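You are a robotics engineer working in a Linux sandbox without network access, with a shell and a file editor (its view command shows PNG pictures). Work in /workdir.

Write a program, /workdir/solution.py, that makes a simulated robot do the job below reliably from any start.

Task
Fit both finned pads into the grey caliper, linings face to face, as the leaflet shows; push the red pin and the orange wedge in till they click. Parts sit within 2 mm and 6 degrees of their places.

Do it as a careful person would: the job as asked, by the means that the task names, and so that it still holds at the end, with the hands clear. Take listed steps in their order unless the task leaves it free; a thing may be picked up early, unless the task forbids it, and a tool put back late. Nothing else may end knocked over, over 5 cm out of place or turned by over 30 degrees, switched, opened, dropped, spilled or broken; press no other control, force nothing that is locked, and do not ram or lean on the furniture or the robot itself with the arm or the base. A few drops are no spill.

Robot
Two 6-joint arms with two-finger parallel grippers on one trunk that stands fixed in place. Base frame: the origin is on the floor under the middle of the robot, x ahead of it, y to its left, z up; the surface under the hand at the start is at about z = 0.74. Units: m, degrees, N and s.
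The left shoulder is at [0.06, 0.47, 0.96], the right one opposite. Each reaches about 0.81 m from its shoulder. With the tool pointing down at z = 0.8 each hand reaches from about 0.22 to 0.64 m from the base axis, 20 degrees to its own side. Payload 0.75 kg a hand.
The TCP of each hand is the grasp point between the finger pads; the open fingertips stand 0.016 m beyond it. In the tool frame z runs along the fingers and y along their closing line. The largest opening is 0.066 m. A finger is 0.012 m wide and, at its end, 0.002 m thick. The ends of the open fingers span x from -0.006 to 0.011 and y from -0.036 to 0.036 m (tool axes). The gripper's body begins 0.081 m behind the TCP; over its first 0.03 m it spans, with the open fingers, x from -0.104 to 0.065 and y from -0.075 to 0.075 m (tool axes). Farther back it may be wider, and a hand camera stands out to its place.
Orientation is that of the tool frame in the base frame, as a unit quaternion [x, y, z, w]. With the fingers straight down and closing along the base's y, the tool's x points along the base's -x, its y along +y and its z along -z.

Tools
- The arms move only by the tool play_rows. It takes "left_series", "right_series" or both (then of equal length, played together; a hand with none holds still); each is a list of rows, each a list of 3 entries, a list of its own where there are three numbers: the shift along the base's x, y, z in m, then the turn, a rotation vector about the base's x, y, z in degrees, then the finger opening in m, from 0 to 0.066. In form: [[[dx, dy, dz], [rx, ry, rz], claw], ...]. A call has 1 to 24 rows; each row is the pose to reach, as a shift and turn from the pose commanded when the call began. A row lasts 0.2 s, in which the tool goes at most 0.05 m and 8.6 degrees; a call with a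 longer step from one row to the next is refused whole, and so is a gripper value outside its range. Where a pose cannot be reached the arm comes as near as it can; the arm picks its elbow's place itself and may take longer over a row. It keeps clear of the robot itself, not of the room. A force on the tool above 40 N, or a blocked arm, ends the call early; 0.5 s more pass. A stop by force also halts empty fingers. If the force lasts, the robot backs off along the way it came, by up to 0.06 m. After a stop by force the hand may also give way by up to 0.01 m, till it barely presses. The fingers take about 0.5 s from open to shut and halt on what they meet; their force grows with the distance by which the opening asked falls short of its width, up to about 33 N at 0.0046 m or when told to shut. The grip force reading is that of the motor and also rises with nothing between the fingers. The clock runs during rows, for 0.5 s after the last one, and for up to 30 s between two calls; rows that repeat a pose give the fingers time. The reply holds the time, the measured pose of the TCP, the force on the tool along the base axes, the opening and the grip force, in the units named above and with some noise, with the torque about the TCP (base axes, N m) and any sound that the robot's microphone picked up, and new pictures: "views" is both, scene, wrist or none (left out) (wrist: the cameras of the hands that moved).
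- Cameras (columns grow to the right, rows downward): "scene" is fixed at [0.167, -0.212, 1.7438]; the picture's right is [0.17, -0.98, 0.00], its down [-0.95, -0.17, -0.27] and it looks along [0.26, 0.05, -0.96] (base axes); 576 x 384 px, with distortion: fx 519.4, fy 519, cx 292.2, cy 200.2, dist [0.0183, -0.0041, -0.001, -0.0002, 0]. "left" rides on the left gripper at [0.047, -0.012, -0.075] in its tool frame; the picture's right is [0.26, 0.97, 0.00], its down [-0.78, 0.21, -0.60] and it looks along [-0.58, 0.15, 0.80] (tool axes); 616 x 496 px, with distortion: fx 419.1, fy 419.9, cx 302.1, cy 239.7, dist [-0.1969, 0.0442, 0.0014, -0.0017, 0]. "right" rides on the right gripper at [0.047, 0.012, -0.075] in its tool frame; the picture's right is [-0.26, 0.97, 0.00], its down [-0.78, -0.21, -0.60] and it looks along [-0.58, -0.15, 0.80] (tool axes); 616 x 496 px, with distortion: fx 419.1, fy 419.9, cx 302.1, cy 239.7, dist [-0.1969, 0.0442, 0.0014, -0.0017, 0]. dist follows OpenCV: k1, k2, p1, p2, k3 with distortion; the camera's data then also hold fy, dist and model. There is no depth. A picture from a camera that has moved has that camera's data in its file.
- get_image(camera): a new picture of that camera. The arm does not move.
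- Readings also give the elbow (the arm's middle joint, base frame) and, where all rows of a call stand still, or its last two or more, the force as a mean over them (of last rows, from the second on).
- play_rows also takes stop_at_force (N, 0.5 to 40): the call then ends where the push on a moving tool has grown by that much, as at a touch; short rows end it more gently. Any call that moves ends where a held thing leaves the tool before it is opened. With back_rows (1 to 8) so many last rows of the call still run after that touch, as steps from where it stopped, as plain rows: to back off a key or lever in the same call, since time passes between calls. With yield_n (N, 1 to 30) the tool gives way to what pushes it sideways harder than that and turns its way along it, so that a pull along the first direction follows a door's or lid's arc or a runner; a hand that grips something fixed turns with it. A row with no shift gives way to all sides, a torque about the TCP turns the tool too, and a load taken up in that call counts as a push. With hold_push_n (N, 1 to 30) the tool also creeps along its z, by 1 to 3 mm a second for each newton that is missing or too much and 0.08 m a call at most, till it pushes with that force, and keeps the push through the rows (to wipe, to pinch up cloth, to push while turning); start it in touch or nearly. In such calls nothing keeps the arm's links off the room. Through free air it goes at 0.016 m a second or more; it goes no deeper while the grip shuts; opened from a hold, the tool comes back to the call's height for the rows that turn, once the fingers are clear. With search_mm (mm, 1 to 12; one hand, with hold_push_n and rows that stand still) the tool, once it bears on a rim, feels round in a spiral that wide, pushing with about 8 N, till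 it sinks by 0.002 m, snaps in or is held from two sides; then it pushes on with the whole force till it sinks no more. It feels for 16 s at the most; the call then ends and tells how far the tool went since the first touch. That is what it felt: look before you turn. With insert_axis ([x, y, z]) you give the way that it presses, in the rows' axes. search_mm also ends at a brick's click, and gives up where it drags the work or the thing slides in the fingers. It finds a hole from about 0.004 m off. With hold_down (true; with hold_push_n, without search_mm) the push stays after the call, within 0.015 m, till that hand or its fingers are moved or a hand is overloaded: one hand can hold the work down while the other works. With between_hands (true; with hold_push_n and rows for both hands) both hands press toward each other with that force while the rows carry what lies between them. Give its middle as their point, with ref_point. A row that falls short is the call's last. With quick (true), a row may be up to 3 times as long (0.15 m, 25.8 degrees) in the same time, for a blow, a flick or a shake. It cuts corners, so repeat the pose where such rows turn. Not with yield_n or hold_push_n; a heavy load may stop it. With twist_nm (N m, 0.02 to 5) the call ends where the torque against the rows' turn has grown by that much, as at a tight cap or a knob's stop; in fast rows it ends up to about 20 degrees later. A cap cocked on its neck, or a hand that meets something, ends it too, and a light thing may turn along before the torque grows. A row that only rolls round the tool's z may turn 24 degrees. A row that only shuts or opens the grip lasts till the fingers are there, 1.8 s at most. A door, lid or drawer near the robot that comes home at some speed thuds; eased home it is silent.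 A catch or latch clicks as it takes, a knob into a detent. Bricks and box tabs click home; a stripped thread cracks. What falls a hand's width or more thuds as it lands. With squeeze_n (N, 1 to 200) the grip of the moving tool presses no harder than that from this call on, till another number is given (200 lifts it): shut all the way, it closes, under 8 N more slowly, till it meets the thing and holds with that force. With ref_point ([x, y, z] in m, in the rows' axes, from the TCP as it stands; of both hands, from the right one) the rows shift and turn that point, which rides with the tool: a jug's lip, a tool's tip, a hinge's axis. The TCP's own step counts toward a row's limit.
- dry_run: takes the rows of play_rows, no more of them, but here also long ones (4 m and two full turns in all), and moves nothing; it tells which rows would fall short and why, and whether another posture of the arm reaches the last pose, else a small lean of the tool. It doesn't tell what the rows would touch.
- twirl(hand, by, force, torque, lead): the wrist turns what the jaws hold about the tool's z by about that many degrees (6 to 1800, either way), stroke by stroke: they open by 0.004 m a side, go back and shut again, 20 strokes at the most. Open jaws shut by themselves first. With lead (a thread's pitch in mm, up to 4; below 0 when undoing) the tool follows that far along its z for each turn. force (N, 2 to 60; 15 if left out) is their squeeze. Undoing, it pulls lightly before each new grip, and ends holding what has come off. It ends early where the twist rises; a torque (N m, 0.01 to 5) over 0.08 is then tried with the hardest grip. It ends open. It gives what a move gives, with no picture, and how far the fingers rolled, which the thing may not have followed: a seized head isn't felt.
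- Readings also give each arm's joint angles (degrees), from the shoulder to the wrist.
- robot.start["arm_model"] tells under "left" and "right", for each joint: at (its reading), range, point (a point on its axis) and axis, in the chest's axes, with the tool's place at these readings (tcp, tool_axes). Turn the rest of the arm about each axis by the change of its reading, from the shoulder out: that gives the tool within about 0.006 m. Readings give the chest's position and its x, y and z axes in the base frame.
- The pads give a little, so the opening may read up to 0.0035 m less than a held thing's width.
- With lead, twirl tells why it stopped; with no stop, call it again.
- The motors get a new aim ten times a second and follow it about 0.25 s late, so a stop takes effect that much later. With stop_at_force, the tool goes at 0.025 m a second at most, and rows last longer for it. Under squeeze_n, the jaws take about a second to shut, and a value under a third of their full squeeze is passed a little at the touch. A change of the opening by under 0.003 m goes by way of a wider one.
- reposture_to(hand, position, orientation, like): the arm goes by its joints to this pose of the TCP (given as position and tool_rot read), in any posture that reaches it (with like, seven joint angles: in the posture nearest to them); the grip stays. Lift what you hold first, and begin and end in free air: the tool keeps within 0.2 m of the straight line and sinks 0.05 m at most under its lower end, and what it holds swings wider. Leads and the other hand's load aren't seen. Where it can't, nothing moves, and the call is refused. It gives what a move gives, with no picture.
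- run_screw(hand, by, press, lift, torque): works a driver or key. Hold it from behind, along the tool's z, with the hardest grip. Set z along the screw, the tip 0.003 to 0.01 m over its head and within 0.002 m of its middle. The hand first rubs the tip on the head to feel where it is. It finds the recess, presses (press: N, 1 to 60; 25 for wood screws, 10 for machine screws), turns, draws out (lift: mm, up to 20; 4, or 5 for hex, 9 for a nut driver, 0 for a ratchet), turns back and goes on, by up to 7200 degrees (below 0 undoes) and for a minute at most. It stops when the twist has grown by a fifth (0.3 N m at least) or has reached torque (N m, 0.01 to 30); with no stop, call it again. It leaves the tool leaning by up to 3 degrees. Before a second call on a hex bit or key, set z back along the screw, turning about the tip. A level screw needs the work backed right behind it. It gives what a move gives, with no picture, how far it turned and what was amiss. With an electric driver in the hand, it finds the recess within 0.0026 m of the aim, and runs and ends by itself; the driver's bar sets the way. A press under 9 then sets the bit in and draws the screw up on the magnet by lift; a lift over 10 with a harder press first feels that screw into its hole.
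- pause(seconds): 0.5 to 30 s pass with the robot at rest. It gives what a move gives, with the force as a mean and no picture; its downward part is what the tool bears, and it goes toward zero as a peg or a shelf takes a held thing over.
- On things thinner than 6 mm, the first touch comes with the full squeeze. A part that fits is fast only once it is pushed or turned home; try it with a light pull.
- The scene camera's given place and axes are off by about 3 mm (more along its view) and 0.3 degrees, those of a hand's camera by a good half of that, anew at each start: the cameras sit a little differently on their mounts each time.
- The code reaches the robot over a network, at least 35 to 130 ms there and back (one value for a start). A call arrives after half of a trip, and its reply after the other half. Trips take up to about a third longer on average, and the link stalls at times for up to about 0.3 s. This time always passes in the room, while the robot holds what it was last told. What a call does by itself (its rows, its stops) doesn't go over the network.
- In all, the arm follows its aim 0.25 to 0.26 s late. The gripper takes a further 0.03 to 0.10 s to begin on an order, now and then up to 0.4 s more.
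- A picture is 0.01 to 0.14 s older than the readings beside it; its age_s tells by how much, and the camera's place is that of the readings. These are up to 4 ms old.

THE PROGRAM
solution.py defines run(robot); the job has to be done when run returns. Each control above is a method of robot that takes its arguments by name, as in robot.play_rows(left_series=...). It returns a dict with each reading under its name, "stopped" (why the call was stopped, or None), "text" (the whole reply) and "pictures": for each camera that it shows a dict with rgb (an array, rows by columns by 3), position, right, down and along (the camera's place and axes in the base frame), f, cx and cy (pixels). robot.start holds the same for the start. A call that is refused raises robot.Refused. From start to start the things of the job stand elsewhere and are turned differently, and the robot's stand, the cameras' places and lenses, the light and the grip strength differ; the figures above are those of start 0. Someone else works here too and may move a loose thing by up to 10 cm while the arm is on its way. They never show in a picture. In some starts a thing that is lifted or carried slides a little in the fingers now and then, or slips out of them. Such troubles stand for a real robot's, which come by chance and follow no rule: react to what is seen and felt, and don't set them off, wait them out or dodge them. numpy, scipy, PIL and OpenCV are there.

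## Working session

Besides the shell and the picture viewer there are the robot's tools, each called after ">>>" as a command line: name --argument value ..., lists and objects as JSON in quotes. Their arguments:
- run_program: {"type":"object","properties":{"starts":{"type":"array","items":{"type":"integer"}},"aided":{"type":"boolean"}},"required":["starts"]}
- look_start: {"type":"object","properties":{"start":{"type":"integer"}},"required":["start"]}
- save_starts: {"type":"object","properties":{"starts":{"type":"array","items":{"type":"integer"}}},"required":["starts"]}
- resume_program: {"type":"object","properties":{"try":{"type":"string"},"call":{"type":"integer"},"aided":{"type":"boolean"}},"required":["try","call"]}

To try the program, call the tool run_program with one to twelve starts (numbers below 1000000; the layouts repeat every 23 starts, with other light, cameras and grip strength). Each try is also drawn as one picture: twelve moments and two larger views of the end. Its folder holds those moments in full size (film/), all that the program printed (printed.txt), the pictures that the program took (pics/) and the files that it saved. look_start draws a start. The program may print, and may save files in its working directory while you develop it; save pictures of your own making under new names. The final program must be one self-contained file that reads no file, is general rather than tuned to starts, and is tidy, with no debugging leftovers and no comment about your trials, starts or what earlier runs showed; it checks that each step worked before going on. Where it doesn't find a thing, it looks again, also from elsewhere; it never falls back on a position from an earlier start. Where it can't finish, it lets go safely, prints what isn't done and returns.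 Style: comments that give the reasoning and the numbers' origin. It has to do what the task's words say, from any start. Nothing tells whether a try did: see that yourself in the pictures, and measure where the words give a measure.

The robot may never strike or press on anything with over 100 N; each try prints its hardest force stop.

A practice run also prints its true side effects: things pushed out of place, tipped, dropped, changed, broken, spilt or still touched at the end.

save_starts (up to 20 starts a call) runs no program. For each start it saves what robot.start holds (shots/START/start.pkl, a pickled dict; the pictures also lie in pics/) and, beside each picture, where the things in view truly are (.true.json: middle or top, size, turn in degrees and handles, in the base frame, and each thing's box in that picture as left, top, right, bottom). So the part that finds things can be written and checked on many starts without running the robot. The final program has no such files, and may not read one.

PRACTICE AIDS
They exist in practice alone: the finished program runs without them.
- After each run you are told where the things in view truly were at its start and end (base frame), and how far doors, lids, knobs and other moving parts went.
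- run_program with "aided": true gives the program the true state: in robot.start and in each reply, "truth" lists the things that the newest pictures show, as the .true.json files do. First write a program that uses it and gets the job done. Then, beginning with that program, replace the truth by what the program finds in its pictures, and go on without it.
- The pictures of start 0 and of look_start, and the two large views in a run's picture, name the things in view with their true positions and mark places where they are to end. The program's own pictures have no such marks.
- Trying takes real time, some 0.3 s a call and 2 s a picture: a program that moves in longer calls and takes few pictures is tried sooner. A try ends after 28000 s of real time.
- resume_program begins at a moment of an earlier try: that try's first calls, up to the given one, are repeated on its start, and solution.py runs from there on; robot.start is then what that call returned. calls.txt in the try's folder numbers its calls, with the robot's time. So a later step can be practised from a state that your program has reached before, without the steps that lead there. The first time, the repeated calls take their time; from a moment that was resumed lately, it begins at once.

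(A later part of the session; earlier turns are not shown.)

```bash
cd /workdir && cat src/50_arm.py src/60_sight.py
```

```text
# ---------------------------------------------------------------- the arms
# Links and joint ranges are those of robot.start["arm_model"].

UPPER_ARM, FOREARM, WRIST = np.array([60.0, 0, 300]), 300.0, 199.7
# A few degrees inside the ranges, and clear of the straight elbow (11.3) and straight wrist (0).
JOINTS_LOW = np.array([-100, -60, 27, -130, 12, -171])
JOINTS_HIGH = np.array([100, 66, 160, 130, 122, 171])
WIDE = 66.0


class Trouble(Exception):
    """A step did not go as planned."""


def links(q):
    """The joints' axes, points on them and the tool's pose, all from the shoulder."""
    upper = rz(q[0]) @ ry(q[1])
    fore = upper @ ry(q[2])
    rolled = fore @ rz(q[3])
    hand = rolled @ ry(q[4]) @ rz(q[5])
    elbow = upper @ UPPER_ARM
    wrist = elbow + FOREARM * fore[:, 2]
    axes = np.array([Z, upper[:, 1], upper[:, 1], fore[:, 2], rolled[:, 1], hand[:, 2]])
    return axes, np.array([0 * Z, 0 * Z, elbow, wrist, wrist, wrist]), pose(hand, wrist + WRIST * hand[:, 2])


def forward(q):
    return links(q)[2]


def jacobian(q):
    axes, points, tool = links(q)
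    return np.c_[np.radians(np.cross(axes, tool[:3, 3] - points)), axes].T


def backward(T):
    """Joint angles for a tool pose, elbow up; out of reach, the arm points at it."""
    wrist, upper = T[:3, 3] - WRIST * T[:3, 2], norm(UPPER_ARM)
    bend = np.arccos(np.clip((wrist @ wrist - upper ** 2 - FOREARM ** 2) / (2 * upper * FOREARM), -1, 1))
    lean = np.arctan2(norm(wrist[:2]), wrist[2]) - np.arctan2(FOREARM * np.sin(bend), upper + FOREARM * np.cos(bend))
    crank = np.arctan2(UPPER_ARM[0], UPPER_ARM[2])
    M = (rz(heading(wrist)) @ ry(np.degrees(lean + bend))).T @ T[:3, :3]
    return np.r_[heading(wrist), np.degrees([lean - crank, bend + crank, np.arctan2(M[1, 2], M[0, 2]),
                                             np.arccos(np.clip(M[2, 2], -1, 1)), np.arctan2(M[2, 1], -M[2, 0])])]


def dead_band(q):
    """Middle and half width of the range of command less angle in which each joint sticks.

    Fitted to resting readings; both grow with the lever on which the hand's weight acts."""
    axes, points, tool = links(q)
    lever = np.cross(place(tool, [0, 0, -100]) - points, axes)[:, 2] / 100
    return (np.array([0, 0.3, -0.38, 0, 0, 0]) - lever * [0, 0.354, 0, 0.57, 0.36, 0],
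            np.array([0.12, 0.19, 0.36, 0.11, 0.16, 0.15]) + np.abs(lever) * [0, 0.185, 0, 0, 0, 0])


def between(q, goal, mm, degrees):
    """Postures from q (left out) to the goal, with the tool's steps no longer than this."""
    tools = [forward(q + (goal - q) * t) for t in np.linspace(0, 1, 7)]
    steps = np.array([gap(a, b) for a, b in zip(tools, tools[1:])]).reshape(-1, 2, 3)
    count = int(6 * (np.linalg.norm(steps, axis=2) / [mm, degrees]).max()) + 1
    return [q + (goal - q) * (k + 1) / count for k in range(count)]


def hand_bodies(T, opening):
    fingers = [(FINGER, T @ np.diag([1, side, 1, 1]) @ shift([0, opening / 2, 0])) for side in (1, -1)]
    return fingers + [(HAND, T)]


class Arm:
    """An arm whose true pose is reckoned from its readings and whose friction is allowed for."""

    def __init__(self, robot, name, belief):
        self.robot, self.name, self.belief = robot, name, belief
        self.side = 1 if name == "left" else -1
        self.shoulder = np.array([60.0, 470 * self.side, 960])
        # The tool lies off its reading as if each joint, the wrist's above all, had a false
        # zero and the shoulder stood a little elsewhere; the slack takes up the small rest.
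        self.base = belief.add(shift(self.shoulder), spread((5, 4, 1.5), 0.2))
        self.zeros = belief.add(np.zeros(6), spread((0.5, 0.25, 0.3), (2.5, 2, 2.5)))
        self.slack = belief.add(pose(), spread(0.25, 0.08))
        self.unknowns = [self.base, self.zeros, self.slack]
        self.mount = pose(rz(90 - 14.87 * self.side) @ rx(-36.7) @ ry(-0.07 * self.side), [47, -12.3 * self.side, -75.4])
        self.opening, self.squeeze = WIDE, 200
        self.lag = np.zeros((2, 6))  # what the dead band's lower and upper edge have proved to be off
        self.clicks, self.other = 0, None
        self._read(robot.start)
        self.command = self.last_seen = self.q
        # High over its own side of the bench, out of the other arm's way.
        self.parked = self.nearest(pose(ry(180), [300, 340 * self.side, 1030]))

    def _read(self, reply):
        q = np.array(reply[self.name + "_joint angles"])[[0, 1, 3, 4, 5, 6]]
        q *= [-self.side, 1, 1, -self.side, 1, -self.side]
        read = pose(Rotation.from_quat(reply[self.name + "_tool_rot"]).as_matrix(),
                    1000 * np.array(reply[self.name + "_position"]) - self.shoulder)
        # Angles and pose are both rounded; together they tell more than either.
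        rows = np.vstack([jacobian(q), 1.5 * np.eye(6)])
        self.q = q + np.linalg.lstsq(rows, np.r_[gap(read, forward(q)), np.zeros(6)], rcond=None)[0]
        self.width = 1000 * reply[self.name + "_width"]

    def tool(self, q):
        return self.base.value @ forward(q + self.zeros.value) @ self.slack.value

    @property
    def at(self):
        return self.tool(self.q)

    @property
    def bodies(self):
        return hand_bodies(self.at, self.width)

    def nearest(self, T):
        q = backward(inv(self.base.value) @ T @ inv(self.slack.value)) - self.zeros.value
        return np.clip(q, JOINTS_LOW, JOINTS_HIGH)

    def solve(self, T):
        """The readings at which the tool truly is at T, or None."""
        q = self.nearest(T)
        return q if np.all(q > JOINTS_LOW) and np.all(q < JOINTS_HIGH) else None

    def _play(self, commands, **options):
        """Send joint commands as rows, which may span 50 mm and 8.6 degrees, 24 to a call."""
        commands = [c for a, b in zip([self.command] + commands, commands) for c in between(a, b, 45, 8)]
        while commands:
            batch, commands = commands[:24], commands[24:]
            steps = [gap(forward(c), forward(self.command)) for c in batch]
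            rows = [[(s[:3] / 1000).tolist(), s[3:].tolist(), self.opening / 1000] for s in steps]
            try:
                reply = self.robot.play_rows(**{self.name + "_series": rows}, squeeze_n=self.squeeze, **options)
            except self.robot.Refused as refusal:
                raise Trouble(f"a move of the {self.name} arm was refused: {refusal}")
            self._read(reply)
            self.other._read(reply)
            self.clicks += bool(re.search("heard:.*(click|snap)", reply["text"]))
            self.command = self.q if reply["stopped"] else batch[-1]
            if reply["stopped"]:
                raise Trouble(f"the {self.name} arm was stopped: {reply['stopped']}")
        return reply

    def park(self):
        """Rows count from a command that no reading shows; a move to a given pose makes it known."""
        T = shift(self.shoulder) @ forward(self.parked)
        reply = self.robot.reposture_to(hand=self.name, position=(T[:3, 3] / 1000).tolist(),
                                        orientation=Rotation.from_matrix(T[:3, :3]).as_quat().tolist())
        self._read(reply)
        self.command = self.parked

    def _aim(self, q, way):
        """The command that takes each joint to q going this way (-1..1); 0 holds it at rest."""
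        middle, half = dead_band(q)
        return q + middle + way * half + (self.lag[0] * (1 - way) + self.lag[1] * (1 + way)) / 2

    def follow(self, path, free=True):
        """Go through these postures. In free air, what is missed at the end corrects the lag."""
        before = self.q
        least = 0.1 / np.maximum(np.linalg.norm(jacobian(before)[:3], axis=0), 1)
        needed = np.abs(np.array(path) - before).max(0) > least
        path = [np.where(needed, q, before) for q in path]
        ways = np.sign(np.diff([before] + path, axis=0))
        # Crossing the dead bands first makes the joints set off together.
        taut = ways[0] * np.maximum(1 - 0.25 / dead_band(before)[1], 0)
        self._play([self._aim(before, taut)] * 2 + [self._aim(*step) for step in zip(path + path[-1:], [*ways, ways[-1]])])
        miss = (path[-1] - self.q) * needed
        if free:
            self.lag += np.clip(miss, -0.5, 0.5) * [0.3 - 0.06 * ways[-1], 0.3 + 0.06 * ways[-1]]

    def line(self, T, pace, solve):
        """Postures along the straight way to T, so many mm apart."""
        step = gap(T, self.at)
        count = int(max(norm(step[:3]), 2 * norm(step[3:])) / pace) + 1
        return [solve(nudged(self.at, step * (k + 1) / count)) for k in range(count)]

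    def glide(self, T, pace=6, free=True):
        path = self.line(T, pace, self.solve)
        if any(q is None for q in path):
            raise Trouble(f"the {self.name} arm does not reach {T[:3, 3].round()}")
        self.follow(path, free)

    def settle(self, T, within=0.8):
        """Go to T and correct until the readings agree; each move lands about 0.5 mm astray."""
        for _ in range(7):
            miss = gap(T, self.at)
            if norm(miss[:3] / within) < 1 and norm(miss[3:]) < 1:
                break
            self.glide(T, min(norm(miss) / 2.5, 6))

    def rest(self, rows=1, **options):
        """Hold still with the commands in the middle of the dead bands, where nothing creeps."""
        return self._play([self._aim(self.q, 0)] * rows, **options)

    def grip(self, opening, squeeze=200):
        self.opening, self.squeeze = opening, squeeze
        self.rest(3)

    def camera(self, q):
        return self.tool(q) @ self.mount

    def picture(self):
        view = View(self.rest(views="wrist")["pictures"][self.name])
        view.arm, view.q, view.width = self, self.q, self.width
        view.screens = self.other.bodies
        return view

    def take_up(self, view):
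        """Make a view ready for the filter; the farther the arm has gone, the newer its slack."""
        view.at = self.camera(view.q)
        view.block(finger_solids(view.width), self.tool(view.q), 4)
        moved = min(np.abs(view.q - self.last_seen).max() / 20, 1)
        self.belief.loosen(self.slack, spread(0.13, 0.035) * moved)
        self.last_seen = view.q
        return view

    def find_mount(self, views):
        """The camera sits a few mm off its nominal place; the open fingers in its pictures tell how."""
        fingers = Shape([(place(inv(self.mount), points), tone) for points, tone in finger_solids(WIDE)[:2]], 1.0)
        steps = []
        for view in views:
            view.at = pose()
            steps.append(gap(best_fit(view, fingers, pose(), spread(2.5, 0.15), []).at, pose()))
        self.mount = self.mount @ inv(nudged(pose(), np.median(steps, axis=0)))


# ---------------------------------------------------------------- the things and their places


class Thing:
    """Something whose pose the filter keeps, in the room or in the axes of what holds it."""

    def __init__(self, name, shape, stances, blur, belief):
        self.name, self.shape, self.stances, self.belief = name, shape, stances, belief
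        self.blur = blur  # by what share its size in a picture may deceive
        self.unknown = belief.add(pose(), spread(1, 1))
        self.holder, self.known = None, False

    @property
    def at(self):
        return (self.holder.at if self.holder else pose()) @ self.unknown.value

    @property
    def middle(self):
        return place(self.at, self.shape.middle)

    @property
    def unknowns(self):
        return [self.unknown] + (self.holder.unknowns if self.holder else [])

    def doubt(self, T, shifts, turns, pivot=None):
        """Covariance of pose T with turns about the thing's own axes; a round pin has no roll to tell."""
        turns = np.multiply(turns, [1, 0.01 if self.shape is PIN else 1, 1])
        return about(spread(shifts, turns, T), T, self.shape.middle if pivot is None else pivot)

    def put(self, T, shifts, turns, holder=None, pivot=None):
        """Begin afresh at pose T in the room."""
        self.holder, self.known = holder, True
        self.belief.reset(self.unknown, inv(holder.at) @ T if holder else T)
        self.loosen(shifts, turns, pivot)

    def loosen(self, shifts, turns, pivot=None):
        """It may have moved by about so much; the shifts go along its holder's axes."""
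        self.belief.loosen(self.unknown, self.doubt(self.unknown.value, shifts, turns, pivot))


class Sight:
    """Finds and tracks the things in the hand cameras' pictures."""

    # Share of a shape's edges that must show. True fits reach 0.35 to 0.7, false ones 0.25.
    SURE = 0.3

    def __init__(self, belief):
        self.belief = belief
        self.caliper = Thing("caliper", CALIPER, stances(CALIPER, [0], range(-18, 19, 6)), 0.003, belief)
        self.leaflet = Thing("leaflet", LEAFLET, [], 0, belief)
        self.pad_board = Thing("pad board", PAD_BOARD, stances(PAD_BOARD, [0], range(0, 180, 6)), 0.006, belief)
        self.pin_board = Thing("pin board", PIN_BOARD, stances(PIN_BOARD, [0], range(0, 360, 6)), 0.006, belief)
        # A loose pad lies on its fins and its lower edge, or on its lining.
        self.pads = [Thing("pad", PAD, stances(PAD, (76, -96), range(0, 360, 12)), 0.006, belief) for _ in range(2)]
        self.pin = Thing("pin", PIN, stances(PIN, [-3], range(0, 360, 8)), 0.03, belief)
        self.wedge = Thing("wedge", WEDGE, stances(WEDGE, [88.5], range(0, 360, 10)), 0.008, belief)
        self.boards, self.parts = [self.pin_board, self.pad_board], [*self.pads, self.pin, self.wedge]
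        self.things = [self.caliper, self.leaflet, *self.boards, *self.parts]

    def others(self, thing):
        return [(t.shape, t.at) for t in self.things if t.known and t is not thing]

    def see(self, view, thing, starts=()):
        """Fit a thing in a view and learn from it. Gives the fit, or None if it isn't there."""
        arm = view.arm
        view.at = arm.camera(view.q)
        unknowns = list(dict.fromkeys(arm.unknowns + thing.unknowns))

        def apparent():
            return view.at @ inv(arm.camera(view.q)) @ thing.at

        expected, slopes = self.belief.expect(apparent, unknowns)
        # However sharp the picture, lens and model err by a tenth of a millimetre across the
        # line of sight, and by more in what only sizes tell: distance and slant.
        sight = thing.middle - view.at[:3, 3]
        floor = spread(0.1, np.degrees(0.15 / thing.shape.size))
        floor[:3, :3] += np.outer(sight, sight) * thing.blur ** 2
        floor[3:, 3:] += (np.eye(3) - np.outer(unit(sight), unit(sight))) * np.degrees(2 * thing.blur - 0.004) ** 2
        floor = about(floor, expected, thing.shape.middle)
        doubt = slopes @ self.belief.doubt @ slopes.T + floor
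        fit = best_fit(view, thing.shape, expected, 2 ** 2 * doubt, self.others(thing), starts)
        if fit and fit.score < 1.4 * self.SURE:
            wider = best_fit(view, thing.shape, expected, 5 ** 2 * doubt, self.others(thing))
            fit = wider if wider.merit > 1.15 * fit.merit else fit
        if fit is None or fit.score < self.SURE:
            return None
        self.belief.learn(apparent, unknowns, fit, floor)
        view.at = arm.camera(view.q)
        return fit

    def candidates(self, view, thing, low, high, height=0):
        """Fits of a thing in any of its stances within an area, the best first."""
        small = thing in self.parts  # these may lie on or lean against the rest
        doubts = (6, 12) if small else (8, (2, 2, 4))
        found = seek(view, thing.shape, [shift(height * Z) @ T for T in thing.stances], low, high, 8 if small else 3)
        fits = [Fit(view, thing.shape, T, thing.doubt(T, *doubts), 6, self.others(thing)) for _, T in found]
        return sorted(fits, key=lambda fit: -fit.merit)

    def resting(self, thing, fit):
        """Depth is what a picture tells worst: slide a fit along the line of sight till it lies on something."""
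        sight = unit(place(fit.at, thing.shape.middle) - fit.view.at[:3, 3])
        grounds = [(SURROUNDINGS[0], self.caliper.at)] + self.others(thing)
        depth = -8.0
        for _ in range(8):
            depth += min(apart(thing.shape, shift(depth * sight) @ fit.at, *ground, 3) for ground in grounds)
        return shift(np.clip(depth, -8, 8) * sight) @ fit.at

    def find_leaflet(self, views):
        """Its foot is the line behind the caliper along which the bench gives way to white paper."""
        along, best = np.arange(-400, 401, 10), 0
        for yaw, x in itertools.product(range(-20, 21), range(55, 190, 2)):
            T = self.caliper.at @ pose(rz(yaw), [x, 0, 0])
            step = np.zeros(len(along))
            for view in views:
                bench, paper = (view.project(place(T, np.c_[along * 0 + dx, along, along * 0])) for dx in (-3, 3))
                rise = np.log((view.colours(paper).sum(1) + 30) / (view.colours(bench).sum(1) + 30))
                step = np.maximum(step, np.minimum(rise, 0.3) * view.is_free(bench) * view.is_free(paper))
            sums = np.convolve(step, np.ones(42), "same")
            if sums.max() > best:
                best = sums.max()
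                self.leaflet.put(T @ shift([0, along[sums.argmax()], 0]), 3, 1)
```

```bash
cd /workdir && cat src/65_cell.py src/68_search.py src/70_hands.py
```

```text
# ---------------------------------------------------------------- getting about


def strain(q):
    """How awkward a posture is: near a straight elbow or wrist, or near the end of a joint."""
    if q is None:
        return np.inf
    low, high = np.array([-90, -50, 58, -115, 25, -160]), np.array([90, 60, 150, 115, 108, 160])
    return float(np.sum(((q - np.clip(q, low, high)) / 10) ** 2))


def cheapest(options, extra):
    """The best of these (cost, ...) options; extra(...) adds the costs that are slow to reckon."""
    best, least = None, np.inf
    for cost, *option in sorted(options, key=lambda option: option[0]):
        if cost >= least:
            break
        cost += extra(*option)
        if cost < least:
            best, least = option, cost
    return best, least


class Cell(Sight):
    """Both arms among the things: takes pictures, and moves one arm at a time without touching."""

    def __init__(self, robot):
        super().__init__(Belief())
        self.arms = right, left = [Arm(robot, name, self.belief) for name in ("right", "left")]
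        right.other, left.other = left, right

    def obstacles(self, but=None):
        """Shapes and poses of all that stands in the way, the bench first."""
        things = [(t.shape, t.at) for t in self.things if t.known and t is not but and t.holder not in self.arms]
        return [(shape, self.caliper.at) for shape in SURROUNDINGS if self.caliper.known] + things

    def load(self, arm):
        return next((part for part in self.parts if part.holder is arm), None)

    @staticmethod
    def room(T, opening, obstacles, enough, load=None):
        """How near a hand at T comes to anything, up to enough; its body keeps 5 mm more."""
        for shape, at in hand_bodies(T, opening) + ([(load.shape, T @ load.unknown.value)] if load else []):
            spare = 5 * (shape is HAND)
            for other, there in obstacles:
                enough = apart(shape, at, other, there, enough + spare) - spare
                if enough < 0:
                    return enough
        return enough

    def travel(self, arm, goal):
        """Go to a posture, directly or lifted over what is in the way. An idle other arm parks first."""
        other = arm.other
        if goal is not arm.parked and not self.load(other) and np.abs(other.q - other.parked).max() > 8:
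            self.travel(other, other.parked)
        obstacles, load = self.obstacles() + other.bodies, self.load(arm)

        def room(q):
            return self.room(arm.tool(q), max(arm.width, arm.opening), obstacles, 25, load)

        def lifted(q, height):
            return arm.nearest(shift(height * Z) @ arm.tool(q))

        # The arm cuts corners and sags by some mm; only at its ends may a way be tight.
        ends = [(arm.tool(q)[:3, 3], min(room(q), 10) - 1) for q in (arm.q, goal)]
        lifts = sorted(itertools.product((0, 40, 90, 150), repeat=2), key=sum)
        routes = [[lifted(arm.q, a), *via, lifted(goal, b), goal] for via in ([], [arm.parked]) for a, b in lifts]
        for route in routes:
            way = [q for a, b in zip([arm.q] + route, route) for q in between(a, b, 15, 8)]
            if all(room(q) > min(20, *[least + 0.2 * norm(arm.tool(q)[:3, 3] - end) for end, least in ends])
                   for q in way[::3] + way):
                return arm.follow([b for a, b in zip([arm.q] + route, route) if np.abs(a - b).max() > 0.01] or [goal])
        raise Trouble(f"there is no free way for the {arm.name} arm")

    def look(self, arm, q):
        arm.opening = WIDE
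        self.travel(arm, q)
        return arm.take_up(arm.picture())

    def look_at(self, thing, distance, arms, earlier=(), side=None):
        """A picture that shows much of a thing: from that side, or from above but unlike earlier ones."""
        point, spots, options = thing.middle, place(thing.at, thing.shape.points[::10]), []
        tilts = [np.eye(3)] + [turn(tilt * rz(way) @ X) for tilt in (18, 36, 52, 66, 78) for way in range(0, 360, 20)]
        for arm, tilt, roll in itertools.product(arms, tilts, range(0, 360, 30)):
            # The point is to lie 12 degrees above the picture's middle, clear of the fingers.
            q = arm.solve(pose(tilt @ rz(roll) @ rx(180), point) @ pose(rx(-12), -distance * Z) @ inv(arm.mount))
            if q is not None:
                aside = angle(tilt[:, 2], Z) / 40 if side is None else (angle(tilt[:, 2], side) / 20) ** 2
                alike = sum(max(0, 45 - angle(tilt[:, 2], view.at[:3, 3] - point)) / 15
                            + max(0, 90 - norm(q - view.q)) / 45 for view in earlier)
                options.append((strain(q) / 2 + aside + norm(q - arm.q) / 200 + alike, arm, q))

        def hindrance(arm, q):
            busy = arm.other.bodies if self.load(arm.other) else []
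            if self.room(arm.tool(q), WIDE, self.obstacles(), 25) < 25 or self.room(arm.tool(q), WIDE, busy, 50) < 50:
                return np.inf
            eye = arm.camera(q)[:3, 3]
            return 6 * np.any([shape.hides(place(inv(at), spots), place(inv(at), eye))
                               for shape, at in [(SURROUNDINGS[0], self.caliper.at)] + self.others(thing) + busy], 0).mean()

        best, _ = cheapest(options, hindrance)
        if not best:
            raise Trouble(f"no hand gets a view of the {thing.name}")
        return self.look(*best)

    def see_fixtures(self, view, near):
        for fixture in (self.caliper, *self.boards):
            outline = Outline(view, fixture.shape, fixture.at, self.others(fixture))
            reach = 170 if fixture is self.caliper else 110
            if fixture.known and norm(fixture.middle - near) < reach and outline.weight.sum() > 0.35 * outline.hidden:
                if fixture is not self.caliper:
                    fixture.loosen((0.5, 0.5, 0), (0, 0, 0.3))
                self.see(view, fixture)

    def watch(self, arm, thing, view=None):
        """A picture from where the hand is; learns from what stands near, and then from the thing."""
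        view = view or arm.take_up(arm.picture())
        self.see_fixtures(view, thing.middle)
        return self.see(view, thing)
# ---------------------------------------------------------------- finding things


class Search(Cell):
    """Looks over the bench for the caliper, the boards and the loose parts."""

    def __init__(self, robot):
        super().__init__(robot)
        self.rounds = 0
        self.empty = []  # spots at which a close look showed nothing

    def overviews(self, arm):
        """Postures that show the bench's whole depth on an arm's side from 360 mm, each round others."""
        x, dy, slant = [(420, 0, 14), (450, -40, 24), (385, 35, 6)][self.rounds % 3]
        for y in np.add((290, 170, 50) if arm.side > 0 else (-230, -130, -30), dy):
            across = rx(-arm.side * max(230 - arm.side * y, 0) / 13)  # spares the elbow its full stretch
            camera = pose(across @ ry(-slant) @ rz(90) @ rx(180), [x, y, BENCH]) @ shift(-360 * Z)
            yield arm.nearest(camera @ inv(arm.mount))

    def survey(self):
        """Look over the bench with both hands and find all that isn't fitted yet."""
        views = []
        for arm in self.arms:
            arm.opening, own = WIDE, []
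            for q in self.overviews(arm):
                self.travel(arm, q)
                own.append(arm.picture())
            if not self.caliper.known:
                arm.find_mount(own)
            views += [arm.take_up(view) for view in own]
        self.rounds += 1
        loose = [thing for thing in (*self.boards, self.wedge, self.pin, *self.pads) if not thing.holder]
        if not self.caliper.known:
            views += self.calibrate(views)
        elif not all(thing.known for thing in loose):
            views += self.round_caliper((250, 250))
        for view in views:
            view.at = view.arm.camera(view.q)
        self.find_leaflet(views[:6])
        for thing in loose:
            thing.known = False
        for thing in loose:
            if thing in self.boards:
                self.find_board(thing, views[:6])
            elif not self.find_on_board(thing, views):
                self.find_loose(thing, views)

    def calibrate(self, views):
        """Find the caliper and let both arms learn their errors from it."""
        fits = [fit for view in views for fit in self.candidates(view, self.caliper, (380, -220), (580, 230))[:1]]
        fits = sorted([fit for fit in fits if fit.merit > self.SURE], key=lambda fit: -fit.merit)
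        if not fits:
            raise Trouble("the caliper is not to be seen")
        seen = [(fit.view, inv(fit.view.at) @ fit.at) for fit in fits]
        # It is bolted flat to the bench, which gives the arms their level and height.
        T = fits[0].at
        self.caliper.put(pose(rz(heading(T[:, 0])), [*T[:2, 3], BENCH]), (25, 25, 1.5), (0.15, 0.15, 6), pivot=0 * Z)
        for view, T in seen:
            self.see(view, self.caliper, [view.arm.camera(view.q) @ T])
        return self.round_caliper((330, 270, 270))

    def round_caliper(self, distances):
        """Pictures of the caliper from all sides, which also show what lies in its shadow."""
        views, spot = [], self.caliper.at[:2, 3]
        for arm, distance in itertools.product(self.arms[::-1], distances):
            view = self.look_at(self.caliper, distance, [arm], [view for view in views if view.arm is arm])
            views.append(view)
            if not self.see(view, self.caliper):
                self.see(view, self.caliper, [fit.at for fit in self.candidates(view, self.caliper, spot - 75, spot + 75)])
        return views

    def anywhere(self, thing, views):
        """Fits of a thing between the bench's edge, the leaflet and the neighbouring jobs."""
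        spot = self.caliper.at[:2, 3]
        return [fit for view in views for fit in self.candidates(view, thing, spot - [250, 340], spot + [150, 360])]

    def find_board(self, board, views):
        fit = max(self.anywhere(board, views), key=lambda fit: fit.merit)
        board.put(pose(rz(heading(fit.at[:, 0])), [*fit.at[:2, 3], BENCH]), (4, 4, 0.3), (0.2, 0.2, 2))
        board.known = bool(self.see(fit.view, board))

    def find_on_board(self, part, views):
        """Whether the pin lies on the two rests of its board, or the wedge stands in its holder."""
        homes = {PIN: ([-35, -21.3, 26], (2, 2, 0.5), 2), WEDGE: ([35, 0, 12], 0.7, (3, 2, 2))}
        if part.shape in homes and self.pin_board.known:
            spot, *doubts = homes[part.shape]
            part.put(self.pin_board.at @ shift(spot), *doubts)
            views = sorted(views, key=lambda view: -Outline(view, part.shape, part.at, self.others(part)).weight.sum())
            part.known = self.weight(part, part.at) > 0.5 and any(self.see(view, part) for view in views[:3])
        return part.known

    def weight(self, part, T):
        return 0.6 ** sum(norm(place(T, part.shape.middle) - spot) < 15 for spot in self.empty)

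    def find_loose(self, part, views):
        """Its likeliest place on the bench or on top of the caliper; a close look has the last word."""
        spot = self.caliper.at[:2, 3]
        fits = self.anywhere(part, views)
        fits += [fit for view in views[6:] for fit in self.candidates(view, part, spot - 25, spot + 25, 100)]
        taken = [other.middle for other in self.parts if other.known and other.shape is part.shape]
        fits = [fit for fit in fits if all(norm((place(fit.at, part.shape.middle) - spot)[:2]) > 18 for spot in taken)]
        fit = max(fits, key=lambda fit: fit.merit * self.weight(part, fit.at))
        if fit.merit > self.SURE / 2:
            part.put(self.resting(part, fit), (2, 2, 0.7), 8)

    def inspect(self, part):
        """Two close pictures from different sides; of the poses that either suggests, both must agree on one."""
        views, spot, height = [], part.middle[:2], 100 * (part.middle[2] > BENCH + 70)
        for _ in range(2):
            views.append(self.look_at(part, 190, self.arms, views))
            self.see_fixtures(views[-1], part.middle)
        guesses = [part.at] + [self.resting(part, fit) for view in views
                               for fit in self.candidates(view, part, spot - 25, spot + 25, height)[:3]]
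        rated = []
        for T in guesses:
            first = Fit(views[0], part.shape, T, part.doubt(T, 2, 4), 6, self.others(part))
            doubt = 4 * np.linalg.inv(first.firm) + spread(1, 0.5)
            second = Fit(views[1], part.shape, first.at, doubt, 6, self.others(part))
            rated.append(((first.merit + second.merit) / 2, second.at))
        merit, T = max(rated, key=lambda item: item[0])
        if merit < 0.8 * self.SURE:
            self.empty.append(part.middle)
            part.known = False
            raise Trouble(f"the {part.name} is not where it seemed to be")
        part.put(T, 1.5, 3)
        for view in views:
            self.see(view, part)
# ---------------------------------------------------------------- taking and laying down

TIPS = np.array([3.25, 0, 16.4])  # the middle of the fingertips in the tool's axes
STAND_OFF = 40  # from so far back along the fingers the camera has a part in full view


def leaning(lean):
    """Tool axes that close along x and lean from straight down towards y, the camera uppermost."""
    return rx(-lean) @ rz(-90 if lean > 0 else 90) @ rx(180)


class Grip:
    """The tool's axes in a part's, round a point of the part that the tips pass by one of the depths."""

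    def __init__(self, point, width, axes, depths, cost):
        self.point, self.width, self.axes, self.depths, self.cost = np.array(point, float), width, axes, depths, cost
        self.tool = self.at(depths[0])

    def at(self, depth):
        return pose(self.axes, self.point) @ shift(depth * Z - TIPS)


# A pad is fitted by the ends of its fins and the wedge by the edges of its tab: both then hang in
# the camera's sight between the fingers. The pin is held by its head. A little skew spares the
# elbow its full stretch at a far caliper.
FITTING_GRIPS = {
    PAD: [Grip((0, -3.3, 33.2), 28, leaning(side * lean) @ rx(skew), (2.6, 1.3, 0),
               ((lean - 60) / 30) ** 2 + abs(skew) / 5)
          for side in (1, -1) for lean in range(20, 101, 8) for skew in (0, 6, -6, 11, -11)],
    PIN: [Grip((0, 4, 0), 8, ry(roll) @ leaning(-lean), (1.5, 0.3, -0.8), ((lean - 42) / 15) ** 2 + (roll / 25) ** 2)
          for lean in range(14, 57, 7) for roll in (0, 15, -15, 30, -30)],
    WEDGE: [Grip((0, 0, 47), 27.6, leaning(side * lean) @ rx(skew), (3, 1, -0.7),
                 ((lean - 45) / 20) ** 2 + abs(skew) / 5)
            for side in (1, -1) for lean in range(10, 91, 8) for skew in (0, 6, -6, 11, -11)],
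}

# Grips that only serve to get a part out of a tight spot: at any lean, with the camera on either
# side, and a pad also by the ends of its plate or from end to end.
RESCUE_GRIPS = {
    PAD: [Grip(point, width, leaning(side * lean) @ rz(flip), depths, cost + ((lean - 80) / 40) ** 2)
          for point, width, depths, cost in (((0, -3.3, 33.2), 28, (2.6, 1.3, 0), 0), ((0, 0, 9), 36, (3, 2, 1), 2))
          for side in (1, -1) for lean in range(20, 141, 8) for flip in (0, 180)]
    + [Grip((0, -3.3, 20), 39.5, rx(-tilt) @ rz(90) @ leaning(lean) @ rz(flip), (2.4, 1.7, 1), 2 + (lean / 25) ** 2)
       for tilt in (76, -96) for lean in range(-40, 41, 10) for flip in (0, 180)],
    PIN: [Grip((0, 4.5, 0), 8, ry(roll) @ leaning(lean) @ rz(flip), (2, 0.6, -0.8), (lean / 40) ** 2 + (roll / 25) ** 2)
          for lean in range(-50, 51, 10) for roll in (0, 15, -15) for flip in (0, 180)],
    WEDGE: [Grip((0, 0, 47), 27.6, leaning(lean) @ rz(flip), (3, 1, -0.7), 0)
            for lean in range(-130, 131, 10) for flip in (0, 180)],
}


class Hands(Search):
    """Takes the small parts and lays them down."""

    @staticmethod
    def reach_cost(arm, T, grip):
        """The strain of taking a part that lies at T."""
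        cost = strain(arm.solve(T @ grip.tool))
        return cost if cost == np.inf else max(cost, strain(arm.solve(T @ grip.tool @ shift(-STAND_OFF * Z))))

    def way_in(self, part, T, grip):
        """The depth and opening at which the fingers best get round a part at T, and how tight that is."""
        bench, *rest = self.obstacles(part)

        def tightness(depth, opening):
            tool, room = T @ grip.at(depth), 5
            if self.room(tool, opening, [bench], 1) < 0.5:
                return np.inf
            for back, width in ((0, opening), (0, grip.width), (8, opening), (22, opening), (STAND_OFF, opening)):
                room = self.room(tool @ shift(-back * Z), width, rest, room)
                if room < 0.5:
                    return np.inf
            return 3 / room - 0.6

        return cheapest([((grip.depths[0] - depth) / 2.5 + (5.5 - play) / 2, depth, grip.width + 2 * play)
                         for depth in grip.depths for play in (5.5, 2.5)], tightness)

    def take(self, part, arm, grip, away):
        """Grip a part, move it away by so much and see how it sits in the fingers."""
        arm.opening = max(grip.width + 11, 45)
        self.travel(arm, arm.nearest(part.at @ grip.tool @ shift(-STAND_OFF * Z)))
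        part.loosen((1, 1, 0.2), 1)
        for back in (12, 0):
            part.known = bool(self.watch(arm, part))
            if not part.known:
                raise Trouble(f"the {part.name} is no longer where it was")
            way, _ = self.way_in(part, part.at, grip)
            if not way:
                raise Trouble(f"there is no room for the fingers at the {part.name}")
            depth, arm.opening = way
            arm.settle(part.at @ grip.at(depth - back), 1 + back / 8)
        arm.grip(0)
        # The fingers centre it and square it up, but it may turn about their closing line.
        part.put(part.at, 0.8, (6 if part is self.pin else 3, 2, 2), arm, grip.point)
        part.grip = grip
        self.check_hold(arm)
        arm.glide(shift(away) @ arm.at, 4, free=False)
        self.check_hold(arm)
        self.watch(arm, part)

    def check_hold(self, arm):
        """The fingers' pads give by up to 3.5 mm; any narrower, and they hold nothing."""
        part = self.load(arm)
        if not part.grip.width - 4.5 < arm.width < part.grip.width + 4:
            part.holder, part.known = None, False
            raise Trouble(f"the {arm.name} hand does not hold the {part.name}")

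    def free_places(self, part):
        """Poses in which a part could lie on the bench before the robot, clear of everything."""
        _, *rest = self.obstacles(part)
        front = self.caliper.at[0, 3] - 205  # 50 mm from the bench's edge
        spots = np.array([(x, y, BENCH + 3) for x in np.arange(front, 500, 20) for y in range(-240, 241, 20)])
        free = np.min([shape.distance(place(inv(at), spots)) for shape, at in rest], axis=0)
        chosen = []
        for k in np.argsort(np.hypot(spots[:, 0] - 300, 1.5 * spots[:, 1]) - 5 * np.minimum(free, 50)):
            if free[k] > 0.5 * part.shape.size + 10 and all(norm(spots[k] - other) > 35 for other in chosen):
                chosen.append(spots[k])
        return [shift(spot - 3 * Z) @ stance for spot in chosen[:12] for stance in part.stances[::2]]

    def drop(self, part, T, tool, width):
        """From how high above T the fingers, at this pose in the part's axes, can let it go."""
        obstacles = self.obstacles(part)
        for height in (0.5, 2, 3.5, 5):
            at = shift(height * Z) @ T @ tool
            if self.room(at, width + 8, obstacles[:1], 1) > 0.5:
                free = all(self.room(at @ shift(-back * Z), width + 8, obstacles[1:], 4) > 3 for back in (0, 30))
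                return height if free else np.inf
        return np.inf

    def lay_down(self, arm, wish=None):
        """Lay what the hand holds on the bench, as near to the wished pose as its hold allows."""
        part = self.load(arm)
        tool, places = inv(part.unknown.value), self.free_places(part) + ([] if wish is None else [wish])
        wish = part.at if wish is None else wish
        best, _ = cheapest([(strain(arm.solve(T @ tool)) + norm(gap(T, wish)) / 10, T) for T in places],
                           lambda T: self.drop(part, T, tool, arm.width))
        if not best:
            raise Trouble(f"there is nowhere to lay the {part.name} down")
        goal = shift(self.drop(part, best[0], tool, arm.width) * Z) @ best[0] @ tool
        self.travel(arm, arm.nearest(shift(25 * Z) @ goal))
        self.check_hold(arm)
        arm.settle(shift(6 * Z) @ goal, 2)
        arm.glide(goal, 2, free=False)
        part.put(best[0], 2, 4)
        self.let_go(arm)

    @staticmethod
    def let_go(arm):
        """Open by 4 mm a side and draw the fingers back along themselves."""
        arm.grip(min(arm.width + 9, WIDE))
        arm.follow(arm.line(arm.at @ shift(-30 * Z), 5, arm.nearest), free=False)
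```

```bash
cd /workdir && cat src/80_job.py; cat dev/hooks.py dev/build.py dev/tr.sh
```

```text
# ---------------------------------------------------------------- the job


class Seat:
    """Where a part belongs, in the caliper's axes, and how it gets there."""

    def __init__(self, name, parts, point, turns, way, mouth, releases):
        self.name, self.parts, self.point, self.way = name, parts, np.array(point, float), way
        self.turns = turns  # the turns in which the part may sit there
        self.mouth = mouth  # how far short of its seat the part first meets the caliper
        self.releases = releases  # how far short of it the fingers may let go
        self.shape = parts[0].shape
        self.clicks, self.clicked = self.shape is not PAD, False
        self.part = None  # the part that is known to sit there
        along = self.shape.corners @ way
        self.nose = along.max() * way
        self.tail = self.shape.corners[along < along.min() + 0.01].mean(0)

    def at(self, R, short=0):
        return pose(R, self.point - short * self.way)


class Planner(Hands):
    """Chooses the part, arm and grip for a seat."""

    def seat_cost(self, arm, seat, R, tool):
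        """The strain of bringing a part, held with the tool at this pose in its axes, to its seat."""
        tools = [self.caliper.at @ seat.at(R, short) @ tool for short in (seat.mouth + 12, seat.releases[0])]
        return max(strain(arm.solve(T)) for T in tools) + 2 * tools[0][2, 1] ** 2

    def best_turn(self, arm, seat, tool):
        return min(((self.seat_cost(arm, seat, R, tool), R) for R in seat.turns), key=lambda option: option[0])

    def release(self, part, seat, R, tool, width):
        """How far short of the seat the fingers have to let go."""
        obstacles = self.obstacles(part)
        for short in seat.releases:
            T = self.caliper.at @ seat.at(R, short) @ tool
            if all(self.room(T, opening, obstacles, 2) > 0.7 for opening in (width, width + 8)):
                return short
        return np.inf

    def plan(self, parts, seat):
        """Which part to take, with which arm and grip, and where to lay it down first, if anywhere."""
        fitting = [(grip.cost + self.best_turn(arm, seat, grip.tool)[0], arm, grip)
                   for arm in self.arms for grip in FITTING_GRIPS[seat.shape]]
        fitting = sorted((option for option in fitting if option[0] < np.inf), key=lambda option: option[0])

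        @functools.cache
        def early(arm, grip):
            return self.release(parts[0], seat, self.best_turn(arm, seat, grip.tool)[1], grip.tool, grip.width) / 10

        direct, cost = cheapest([(cost + self.reach_cost(arm, part.at, grip), part, arm, grip)
                                 for part in parts for cost, arm, grip in fitting],
                                lambda part, arm, grip: self.way_in(part, part.at, grip)[1] + early(arm, grip))
        # A second grip is a second chance to fumble, which counts like 4 of strain.
        if cost > cheapest(fitting, early)[1] + 5:
            relay, more = self.plan_relay(parts, fitting, early)
            if more + 4 < cost:
                return relay[:4]
        if not direct:
            raise Trouble(f"no hand can take the {parts[0].name} as it lies")
        return *direct, None

    def plan_relay(self, parts, fitting, early):
        """The best way to lay a part down so that it can then be taken with one of the fitting grips."""
        options = []
        for part in parts:
            firsts = [(grip.cost + reach + self.way_in(part, part.at, grip)[1], arm, grip)
                      for arm in self.arms for grip in RESCUE_GRIPS[part.shape]
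                      if (reach := self.reach_cost(arm, part.at, grip)) < np.inf]
            firsts = sorted(firsts, key=lambda option: option[0])[:8]
            for T in self.free_places(part):
                steep = [option for option in fitting if T[2] @ option[2].tool[:, 2] < -0.65][:12]
                seconds = [(cost + self.reach_cost(arm, T, grip), arm, grip) for cost, arm, grip in steep]
                for first, arm, grip in firsts:
                    first += self.reach_cost(arm, T, grip)
                    options += [(first + second, part, arm, grip, T, then) for second, *then in seconds]

        def tightness(part, arm, grip, T, then):
            cost = early(*then) + self.drop(part, T, grip.tool, grip.width) / 5
            return cost if cost == np.inf else cost + self.way_in(part, T, then[1])[1]

        return cheapest(options, tightness)


class Job(Planner):
    """Fits the parts in the leaflet's order."""

    def __init__(self, robot):
        super().__init__(robot)
        # A pad falls home by itself once its plate is in the pocket.
        drops = (4, 7, 10, 13)
        self.seats = [Seat("first pad", self.pads, (0, -4.5, 74), [rz(0)], -Z, 26, drops),
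                      Seat("second pad", self.pads, (0, 4.5, 74), [rz(180)], -Z, 26, drops),
                      Seat("pin", [self.pin], (0, -32, 95.5), [ry(a) for a in range(-60, 61, 12)], Y, 41, (0, 4, 20)),
                      Seat("wedge", [self.wedge], (0, 0, 79), [rz(0), rz(180)], -Z, 34, (0, 3, 8))]

    def offset(self, part, seat):
        """How far a part is short of its seat, how far its nose is off the way there, and its slant."""
        T = inv(self.caliper.at) @ part.at
        nose = place(T, seat.nose) - seat.point - seat.nose
        return -nose @ seat.way, norm(np.cross(nose, seat.way)), angle(T[:3, :3] @ seat.way, seat.way)

    def entered(self, part, seat):
        short, aside, slant = self.offset(part, seat)
        return part.known and -5 < short < seat.mouth - 3 and aside < 3.5 and slant < 15

    def way_out(self, part, seat):
        """The shift that frees a part from the caliper or from where it lies; the wedge's holder is 13 deep."""
        short, aside, _ = self.offset(part, seat)
        if aside < 15 and short < seat.mouth + 12:
            return self.caliper.at[:3, :3] @ seat.way * (short - seat.mouth - 12)
        return 28 * Z

    def insert(self, arm, seat):
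        """Bring the held part into its seat while the other hand watches from the side, and let go."""
        part = self.load(arm)
        cost, R = self.best_turn(arm, seat, inv(part.unknown.value))
        if cost == np.inf:
            raise Trouble(f"the {seat.name} is held so that its seat is out of reach")

        def tool(short):
            return self.caliper.at @ seat.at(R, short) @ inv(part.unknown.value)

        def loosen(mm):
            self.check_hold(arm)
            part.loosen((mm, mm / 4, mm), (3 * mm, mm, mm), part.grip.point)

        self.travel(arm, arm.nearest(tool(seat.mouth + 20)))
        loosen(1.5)
        self.watch(arm, part)
        # The hand's own camera can't tell how the part has swung about the fingers' closing line.
        view = self.look_at(part, 185, [arm.other], side=[-1, -0.5 * arm.side, 0.35])
        if not self.watch(arm.other, part, view):
            raise Trouble(f"the {seat.name} is not to be seen in the fingers")
        for _ in range(5):
            arm.settle(tool(seat.mouth + 6), 2)
            loosen(0.4)
            self.watch(arm, part)
            self.watch(arm.other, part)
            arm.settle(tool(seat.mouth + 3), 0.7 + np.abs(seat.way + 0.4 * X))
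            arm.glide(tool(seat.mouth - 6), 2, free=False)
            loosen(0.7)
            if self.watch(arm.other, part) and self.entered(part, seat):
                break
            arm.glide(shift(self.way_out(part, seat)) @ arm.at, 3, free=False)
            loosen(2)
            self.watch(arm.other, part)
        else:
            raise Trouble(f"the {seat.name} does not enter the caliper")
        release = min(self.release(part, seat, R, inv(part.unknown.value), arm.width), seat.releases[-1])
        self.advance(arm, seat, tool(0), release)
        self.check_hold(arm)
        short = self.offset(part, seat)[0] if seat.clicks else 0
        part.put(self.caliper.at @ seat.at(R, max(short, 0)), 0.3, 0.7, self.caliper)
        self.let_go(arm)
        self.measure(part, seat, [hand.take_up(hand.picture()) for hand in (arm.other, arm)])

    def advance(self, arm, seat, home, release):
        """Move the tool on towards its pose for the seated part, till the click or so far short of it.

        The arm gives by about 1 mm a newton, so aiming at most 14 mm ahead keeps the push gentle."""
        way, stalls = self.caliper.at[:3, :3] @ seat.way, 0
        while stalls < 4:
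            short, clicks = gap(home, arm.at)[:3] @ way, arm.clicks
            if release and short < release + 2:
                break
            aim = max(short - 8 - 2 * stalls, release or -2 - 3 * stalls)
            arm.glide(shift(-aim * way) @ home, 2, free=False)
            if arm.clicks > clicks:
                seat.clicked = True
                break
            stalls += gap(home, arm.at)[:3] @ way > short - 2
        arm.rest()

    def measure(self, part, seat, views):
        """Find how deep a part that was let go in the caliper sits there."""
        way = self.caliper.at[:3, :3] @ seat.way
        home = shift(self.offset(part, seat)[0] * way) @ part.at
        for view in views:
            self.see(view, self.caliper)

        def merit(T):
            return sum(Fit(view, part.shape, T, part.doubt(T, 0.7, 1), 3, self.others(part)).score for view in views)

        part.put(max((shift(-short * way) @ home for short in np.arange(0, seat.mouth, 2)), key=merit),
                 0.4 + np.abs(seat.way), 1, self.caliper)
        if not any([self.see(view, part) for view in views]):
            part.holder, part.known = None, False
            raise Trouble(f"the {seat.name} is not to be seen in the caliper")

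    def press(self, part, seat):
        """Push a part that sits proud home with the leading corner of the shut fingertips."""
        tail, way = seat.point + part.unknown.value[:3, :3] @ seat.tail, self.caliper.at[:3, :3] @ seat.way
        back = shift(-(self.offset(part, seat)[0] + 5) * way)
        options = []
        for arm, yaw, lean in itertools.product(self.arms, range(-60, 61, 20), (-50, -35, -20, 20, 35, 50)):
            axes = rz(yaw) @ leaning(lean)
            home = self.caliper.at @ pose(axes, tail) @ shift(-TIPS - 5 * np.sign(axes[:, 0] @ seat.way) * X)
            cost = max(strain(arm.solve(T)) for T in (home, back @ home))
            options.append((cost + angle(axes[:, 2], seat.way) / 30, arm, home))
        best, _ = cheapest(options, lambda arm, home: 0 if min(self.room(home, 0, self.obstacles(part), 2),
                                                               self.room(back @ home, 0, self.obstacles(), 5) - 3) > 0.7 else np.inf)
        if not best:
            raise Trouble(f"no hand can press the {seat.name} home")
        arm, home = best
        arm.opening = 0
        self.travel(arm, arm.nearest(back @ home @ shift(-25 * Z)))
        arm.settle(back @ home)
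        self.advance(arm, seat, home, 0)
        arm.glide(shift(-8 * way) @ arm.at @ shift(-25 * Z), free=False)

    def verify(self, part, seat):
        views = []
        for _ in range(2):
            views.append(self.look_at(part, 170, self.arms, views, side=[-1, -0.3, 0.9]))
        self.measure(part, seat, views)

    def is_home(self, part, seat):
        return self.entered(part, seat) and self.offset(part, seat)[0] < 1.5 and seat.clicked >= seat.clicks

    def attempt(self, seat):
        """One step towards filling a seat, from wherever things stand."""
        parts = [part for part in seat.parts if all(part is not other.part for other in self.seats)]
        part = next((part for part in parts if part.holder is self.caliper), None)
        if not part:
            if not all(part.known for part in parts):
                self.survey()
            parts = [part for part in parts if part.known]
            if not parts:
                raise Trouble(f"the {seat.name} is not to be found")
            for part in parts:
                self.inspect(part)
            part, arm, grip, stopover = self.plan(parts, seat)
            self.take(part, arm, grip, self.way_out(part, seat))
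            if stopover is not None:
                return self.lay_down(arm, stopover)
            seat.clicked = False
            self.insert(arm, seat)
        if not self.is_home(part, seat):
            self.verify(part, seat)
        for _ in range(2):
            if self.entered(part, seat) and not self.is_home(part, seat):
                self.press(part, seat)
                self.verify(part, seat)
        if not self.is_home(part, seat):
            part.put(part.at, 1, 2)
            raise Trouble(f"the {seat.name} does not go home")
        seat.part = part

    def recover(self, seat):
        """Get both hands empty and clear of the work."""
        for arm in sorted(self.arms, key=lambda arm: not self.load(arm)):
            try:
                if self.load(arm):
                    self.check_hold(arm)
                    arm.follow(arm.line(shift(self.way_out(self.load(arm), seat)) @ arm.at, 4, arm.nearest), free=False)
                    self.lay_down(arm)
                elif self.room(arm.at, arm.width, self.obstacles(), 12) < 12:
                    self.let_go(arm)
            except Trouble as trouble:
                print(f"Trouble: {trouble}.")

    def work(self):
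        for arm in sorted(self.arms, key=lambda arm: -arm.side * arm.at[1, 3]):
            arm.park()
        for seat in self.seats:
            for _ in range(8):
                try:
                    self.attempt(seat)
                except Trouble as trouble:
                    print(f"Trouble: {trouble}.")
                    self.recover(seat)
                if seat.part:
                    break
            else:
                break
        for arm in self.arms:
            self.travel(arm, arm.parked)


def run(robot):
    job = Job(robot)
    job.work()
    missing = [seat.name for seat in job.seats if not seat.part]
    print(f"Not fitted: {', '.join(missing)}." if missing else "Both pads, the pin and the wedge are fitted.")

# ================================================================ development hooks
import pickle as _pk, time as _time
np.set_printoptions(precision=2, suppress=True, linewidth=200)
class _Robot:
    def __init__(s, r):
        s.r = r; s.start = r.start; s.Refused = r.Refused; s.n = 0; s.log = [('start', {}, r.start)]; s.last = r.start; s.truth = r.start.get('truth')
    def __getattr__(s, name):
        def f(**k):
            d = getattr(s.r, name)(**k); s.n += 1; s.log.append((name, k, d)); s.last = d
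            if d.get('pictures'): s.truth = d.get('truth')
            extra = [l for l in d['text'].split('\n') if not l.startswith(('stops so', 't:', 'left_', 'right_', 'chest', 'left joints', 'right joints', 'pic')) and l.strip()]
            if extra: _say('!!', extra)
            return d
        return f
_R = [None]; _EXTRA = {}; _IMS = []
_TR = []; _print = print; _ECHO = [False]
def _say(*a):
    _TR.append('[%d %.0fs] ' % (_R[0].n, _R[0].last['t']) + ' '.join(map(str, a)))
    if _ECHO[0]: _print(_TR[-1])
def print(*a): _say('>>', *a); _print(*a)
def _draw(view, shape, T, others, label):
    o = Outline(view, shape, T, others); px = view.project(place(T, shape.corners))
    bx = np.r_[np.clip(px.min(0) - 25, 0, [560, 440]), np.clip(px.max(0) + 25, 50, view.free.shape[::-1])].astype(int)
    bx[2:] = np.maximum(bx[2:], bx[:2] + 50)
    s = min(300 / (bx[2] - bx[0]), 300 / (bx[3] - bx[1]))
    im = cv2.resize(view.rgb[bx[1]:bx[3], bx[0]:bx[2]], None, fx=s, fy=s, interpolation=cv2.INTER_CUBIC); im = (255 * np.clip(im / 255, 0, 1) ** .65).astype('uint8')
    for p, w in zip(o.pixels, o.support()):
        cv2.circle(im, tuple(np.round(((p - bx[:2] + .5) * s - .5) * 8).astype(int)), 6, (0, 255, 0) if w > .3 else (255, 0, 255), -1, cv2.LINE_AA, 3)
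    cv2.putText(im, '#%d ' % len(_IMS) + label, (2, 12), 0, .42, (255, 255, 0)); _IMS.append(im)
_SEES = []
_picture = Arm.picture
def _picture2(self):
    v = _picture(self); v.n = _R[0].n; return v
Arm.picture = _picture2
_see = Sight.see
def _see2(self, view, thing, *a, **k):
    before = inv(view.arm.camera(view.q)) @ thing.at
    f = _see(self, view, thing, *a, **k)
    after = inv(view.arm.camera(view.q)) @ thing.at; M = shift(thing.shape.middle)
    _say('  see #%d' % len(_IMS), view.arm.name[0], thing.name, '%.2f n%d' % (f.score, f.count) if f else 'NOT SEEN', gap(view.at @ after @ M, view.at @ before @ M).round(1) if f else '')
    _SEES.append(dict(n=view.n, arm=view.arm.name, thing=self.things.index(thing), cam=view.at, tool=view.arm.tool(view.q), width=view.width, at=thing.at, score=f.score if f else 0, held=thing.holder is view.arm, all=[t.at if t.known else None for t in self.things]))
    _draw(view, thing.shape, thing.at, self.others(thing), '[%d] %s %.2f' % (_R[0].n, thing.name, f.score if f else 0))
    return f
Sight.see = _see2
_follow = Arm.follow
_MOVES = []
def _follow2(self, path, *a, **k):
    q0 = self.q
    try: _follow(self, path, *a, **k)
    finally: _MOVES.append(dict(n=_R[0].n, arm=self.name, q0=q0, goal=path[-1], q=self.q, cmd=self.command, lag=self.lag.copy(), rows=len(path)))
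Arm.follow = _follow2
def _wrap(cls, name):
    old = getattr(cls, name, None)
    if old is None: return
    def new(self, *a, **k):
        _say(name, *[getattr(x, 'name', None) or (x if isinstance(x, (int, float, str)) else '') for x in a]); return old(self, *a, **k)
    setattr(cls, name, new)
for _n in 'survey inspect take lay_down insert press verify recover let_go'.split(): _wrap(Job, _n) if _n != 'let_go' else None
_offset = Job.entered
def _offset2(self, part, seat):
    r = _offset(self, part, seat); T = inv(self.caliper.at) @ part.at
    _say('  entered', r, 'nose', (place(T, seat.nose) - seat.point - seat.nose).round(1), 'tail', (place(T, seat.tail * np.abs(seat.way)) - seat.point - seat.tail * np.abs(seat.way)).round(1)); return r
Job.entered = _offset2
_glide = Arm.glide
def _glide2(self, T, pace=6, free=True):
    a = self.at; _glide(self, T, pace, free)
    if not free: _say('  push', gap(T, a)[:3].round(1), 'miss', gap(self.at, T)[:3].round(1), 'F', _R[0].last[self.name + '_wrist_force'], 'w %.1f' % self.width, 'q2 %.0f' % self.q[2])
Arm.glide = _glide2
_plan = Job.plan
def _plan2(self, parts, seat):
    _EXTRA.setdefault('worlds', []).append(dict(seat=self.seats.index(seat), parts=[self.things.index(p) for p in parts], at=[t.at if t.known else None for t in self.things], arms=[[u.value for u in a.unknowns] for a in self.arms]))
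    t0 = _time.process_time(); r = _plan(self, parts, seat); g = r[2]
    _say('plan', seat.name, r[0].middle.round(), r[1].name, 'w%.0f lean %.0f skew %.0f' % (g.width, angle(g.axes[:, 2], -Z), 90 - angle(g.axes[:, 2], X)), 'relay' if r[3] is not None else '', '%.0fs' % (_time.process_time() - t0)); return r
Job.plan = _plan2
_run = run
def run(robot):
    _R[0] = r = _Robot(robot); t0 = _time.process_time()
    try: _run(r)
    finally:
        _say('end; cpu %.0fs' % (_time.process_time() - t0))
        if getattr(robot, 'offline', False) is not True:
            for n, k, d in r.log:
                for p in (d.get('pictures') or {}).values(): p['rgb'] = cv2.imencode('.png', np.asarray(p['rgb'], 'uint8'))[1]
            _pk.dump(dict(log=r.log, ims=[cv2.imencode('.jpg', i)[1] for i in _IMS], moves=_MOVES, sees=_SEES, extra=_EXTRA), open('log.pkl', 'wb'))
            open('trace.txt', 'w').write('\n'.join(_TR) + '\n')
import sys,glob
fs=sorted(glob.glob('src/*.py'))+[f'dev/{a}.py' for a in sys.argv[1:]]
s=''.join(open(f).read().strip('\n')+'\n\n\n' for f in fs).rstrip('\n')+'\n'
compile(s,'solution.py','exec'); open('solution.py','w').write(s); print(s.count('\n'),'lines')
#!/bin/bash
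# tr.sh run start [from-call to-call]
grep -v "see #.*caliper 0\|see #.*board 0\|!! .*stop" runs/$(printf %03d $1)_start$2/trace.txt | awk -v a=${3:-0} -v b=${4:-99999} '{n=substr($1,2)+0} n>=a&&n<=b' | sed 's/  */ /g; s/\[ /[/g; s/ \]/]/g; s/ [0-9]*s\]/]/' | cut -c1-150
```

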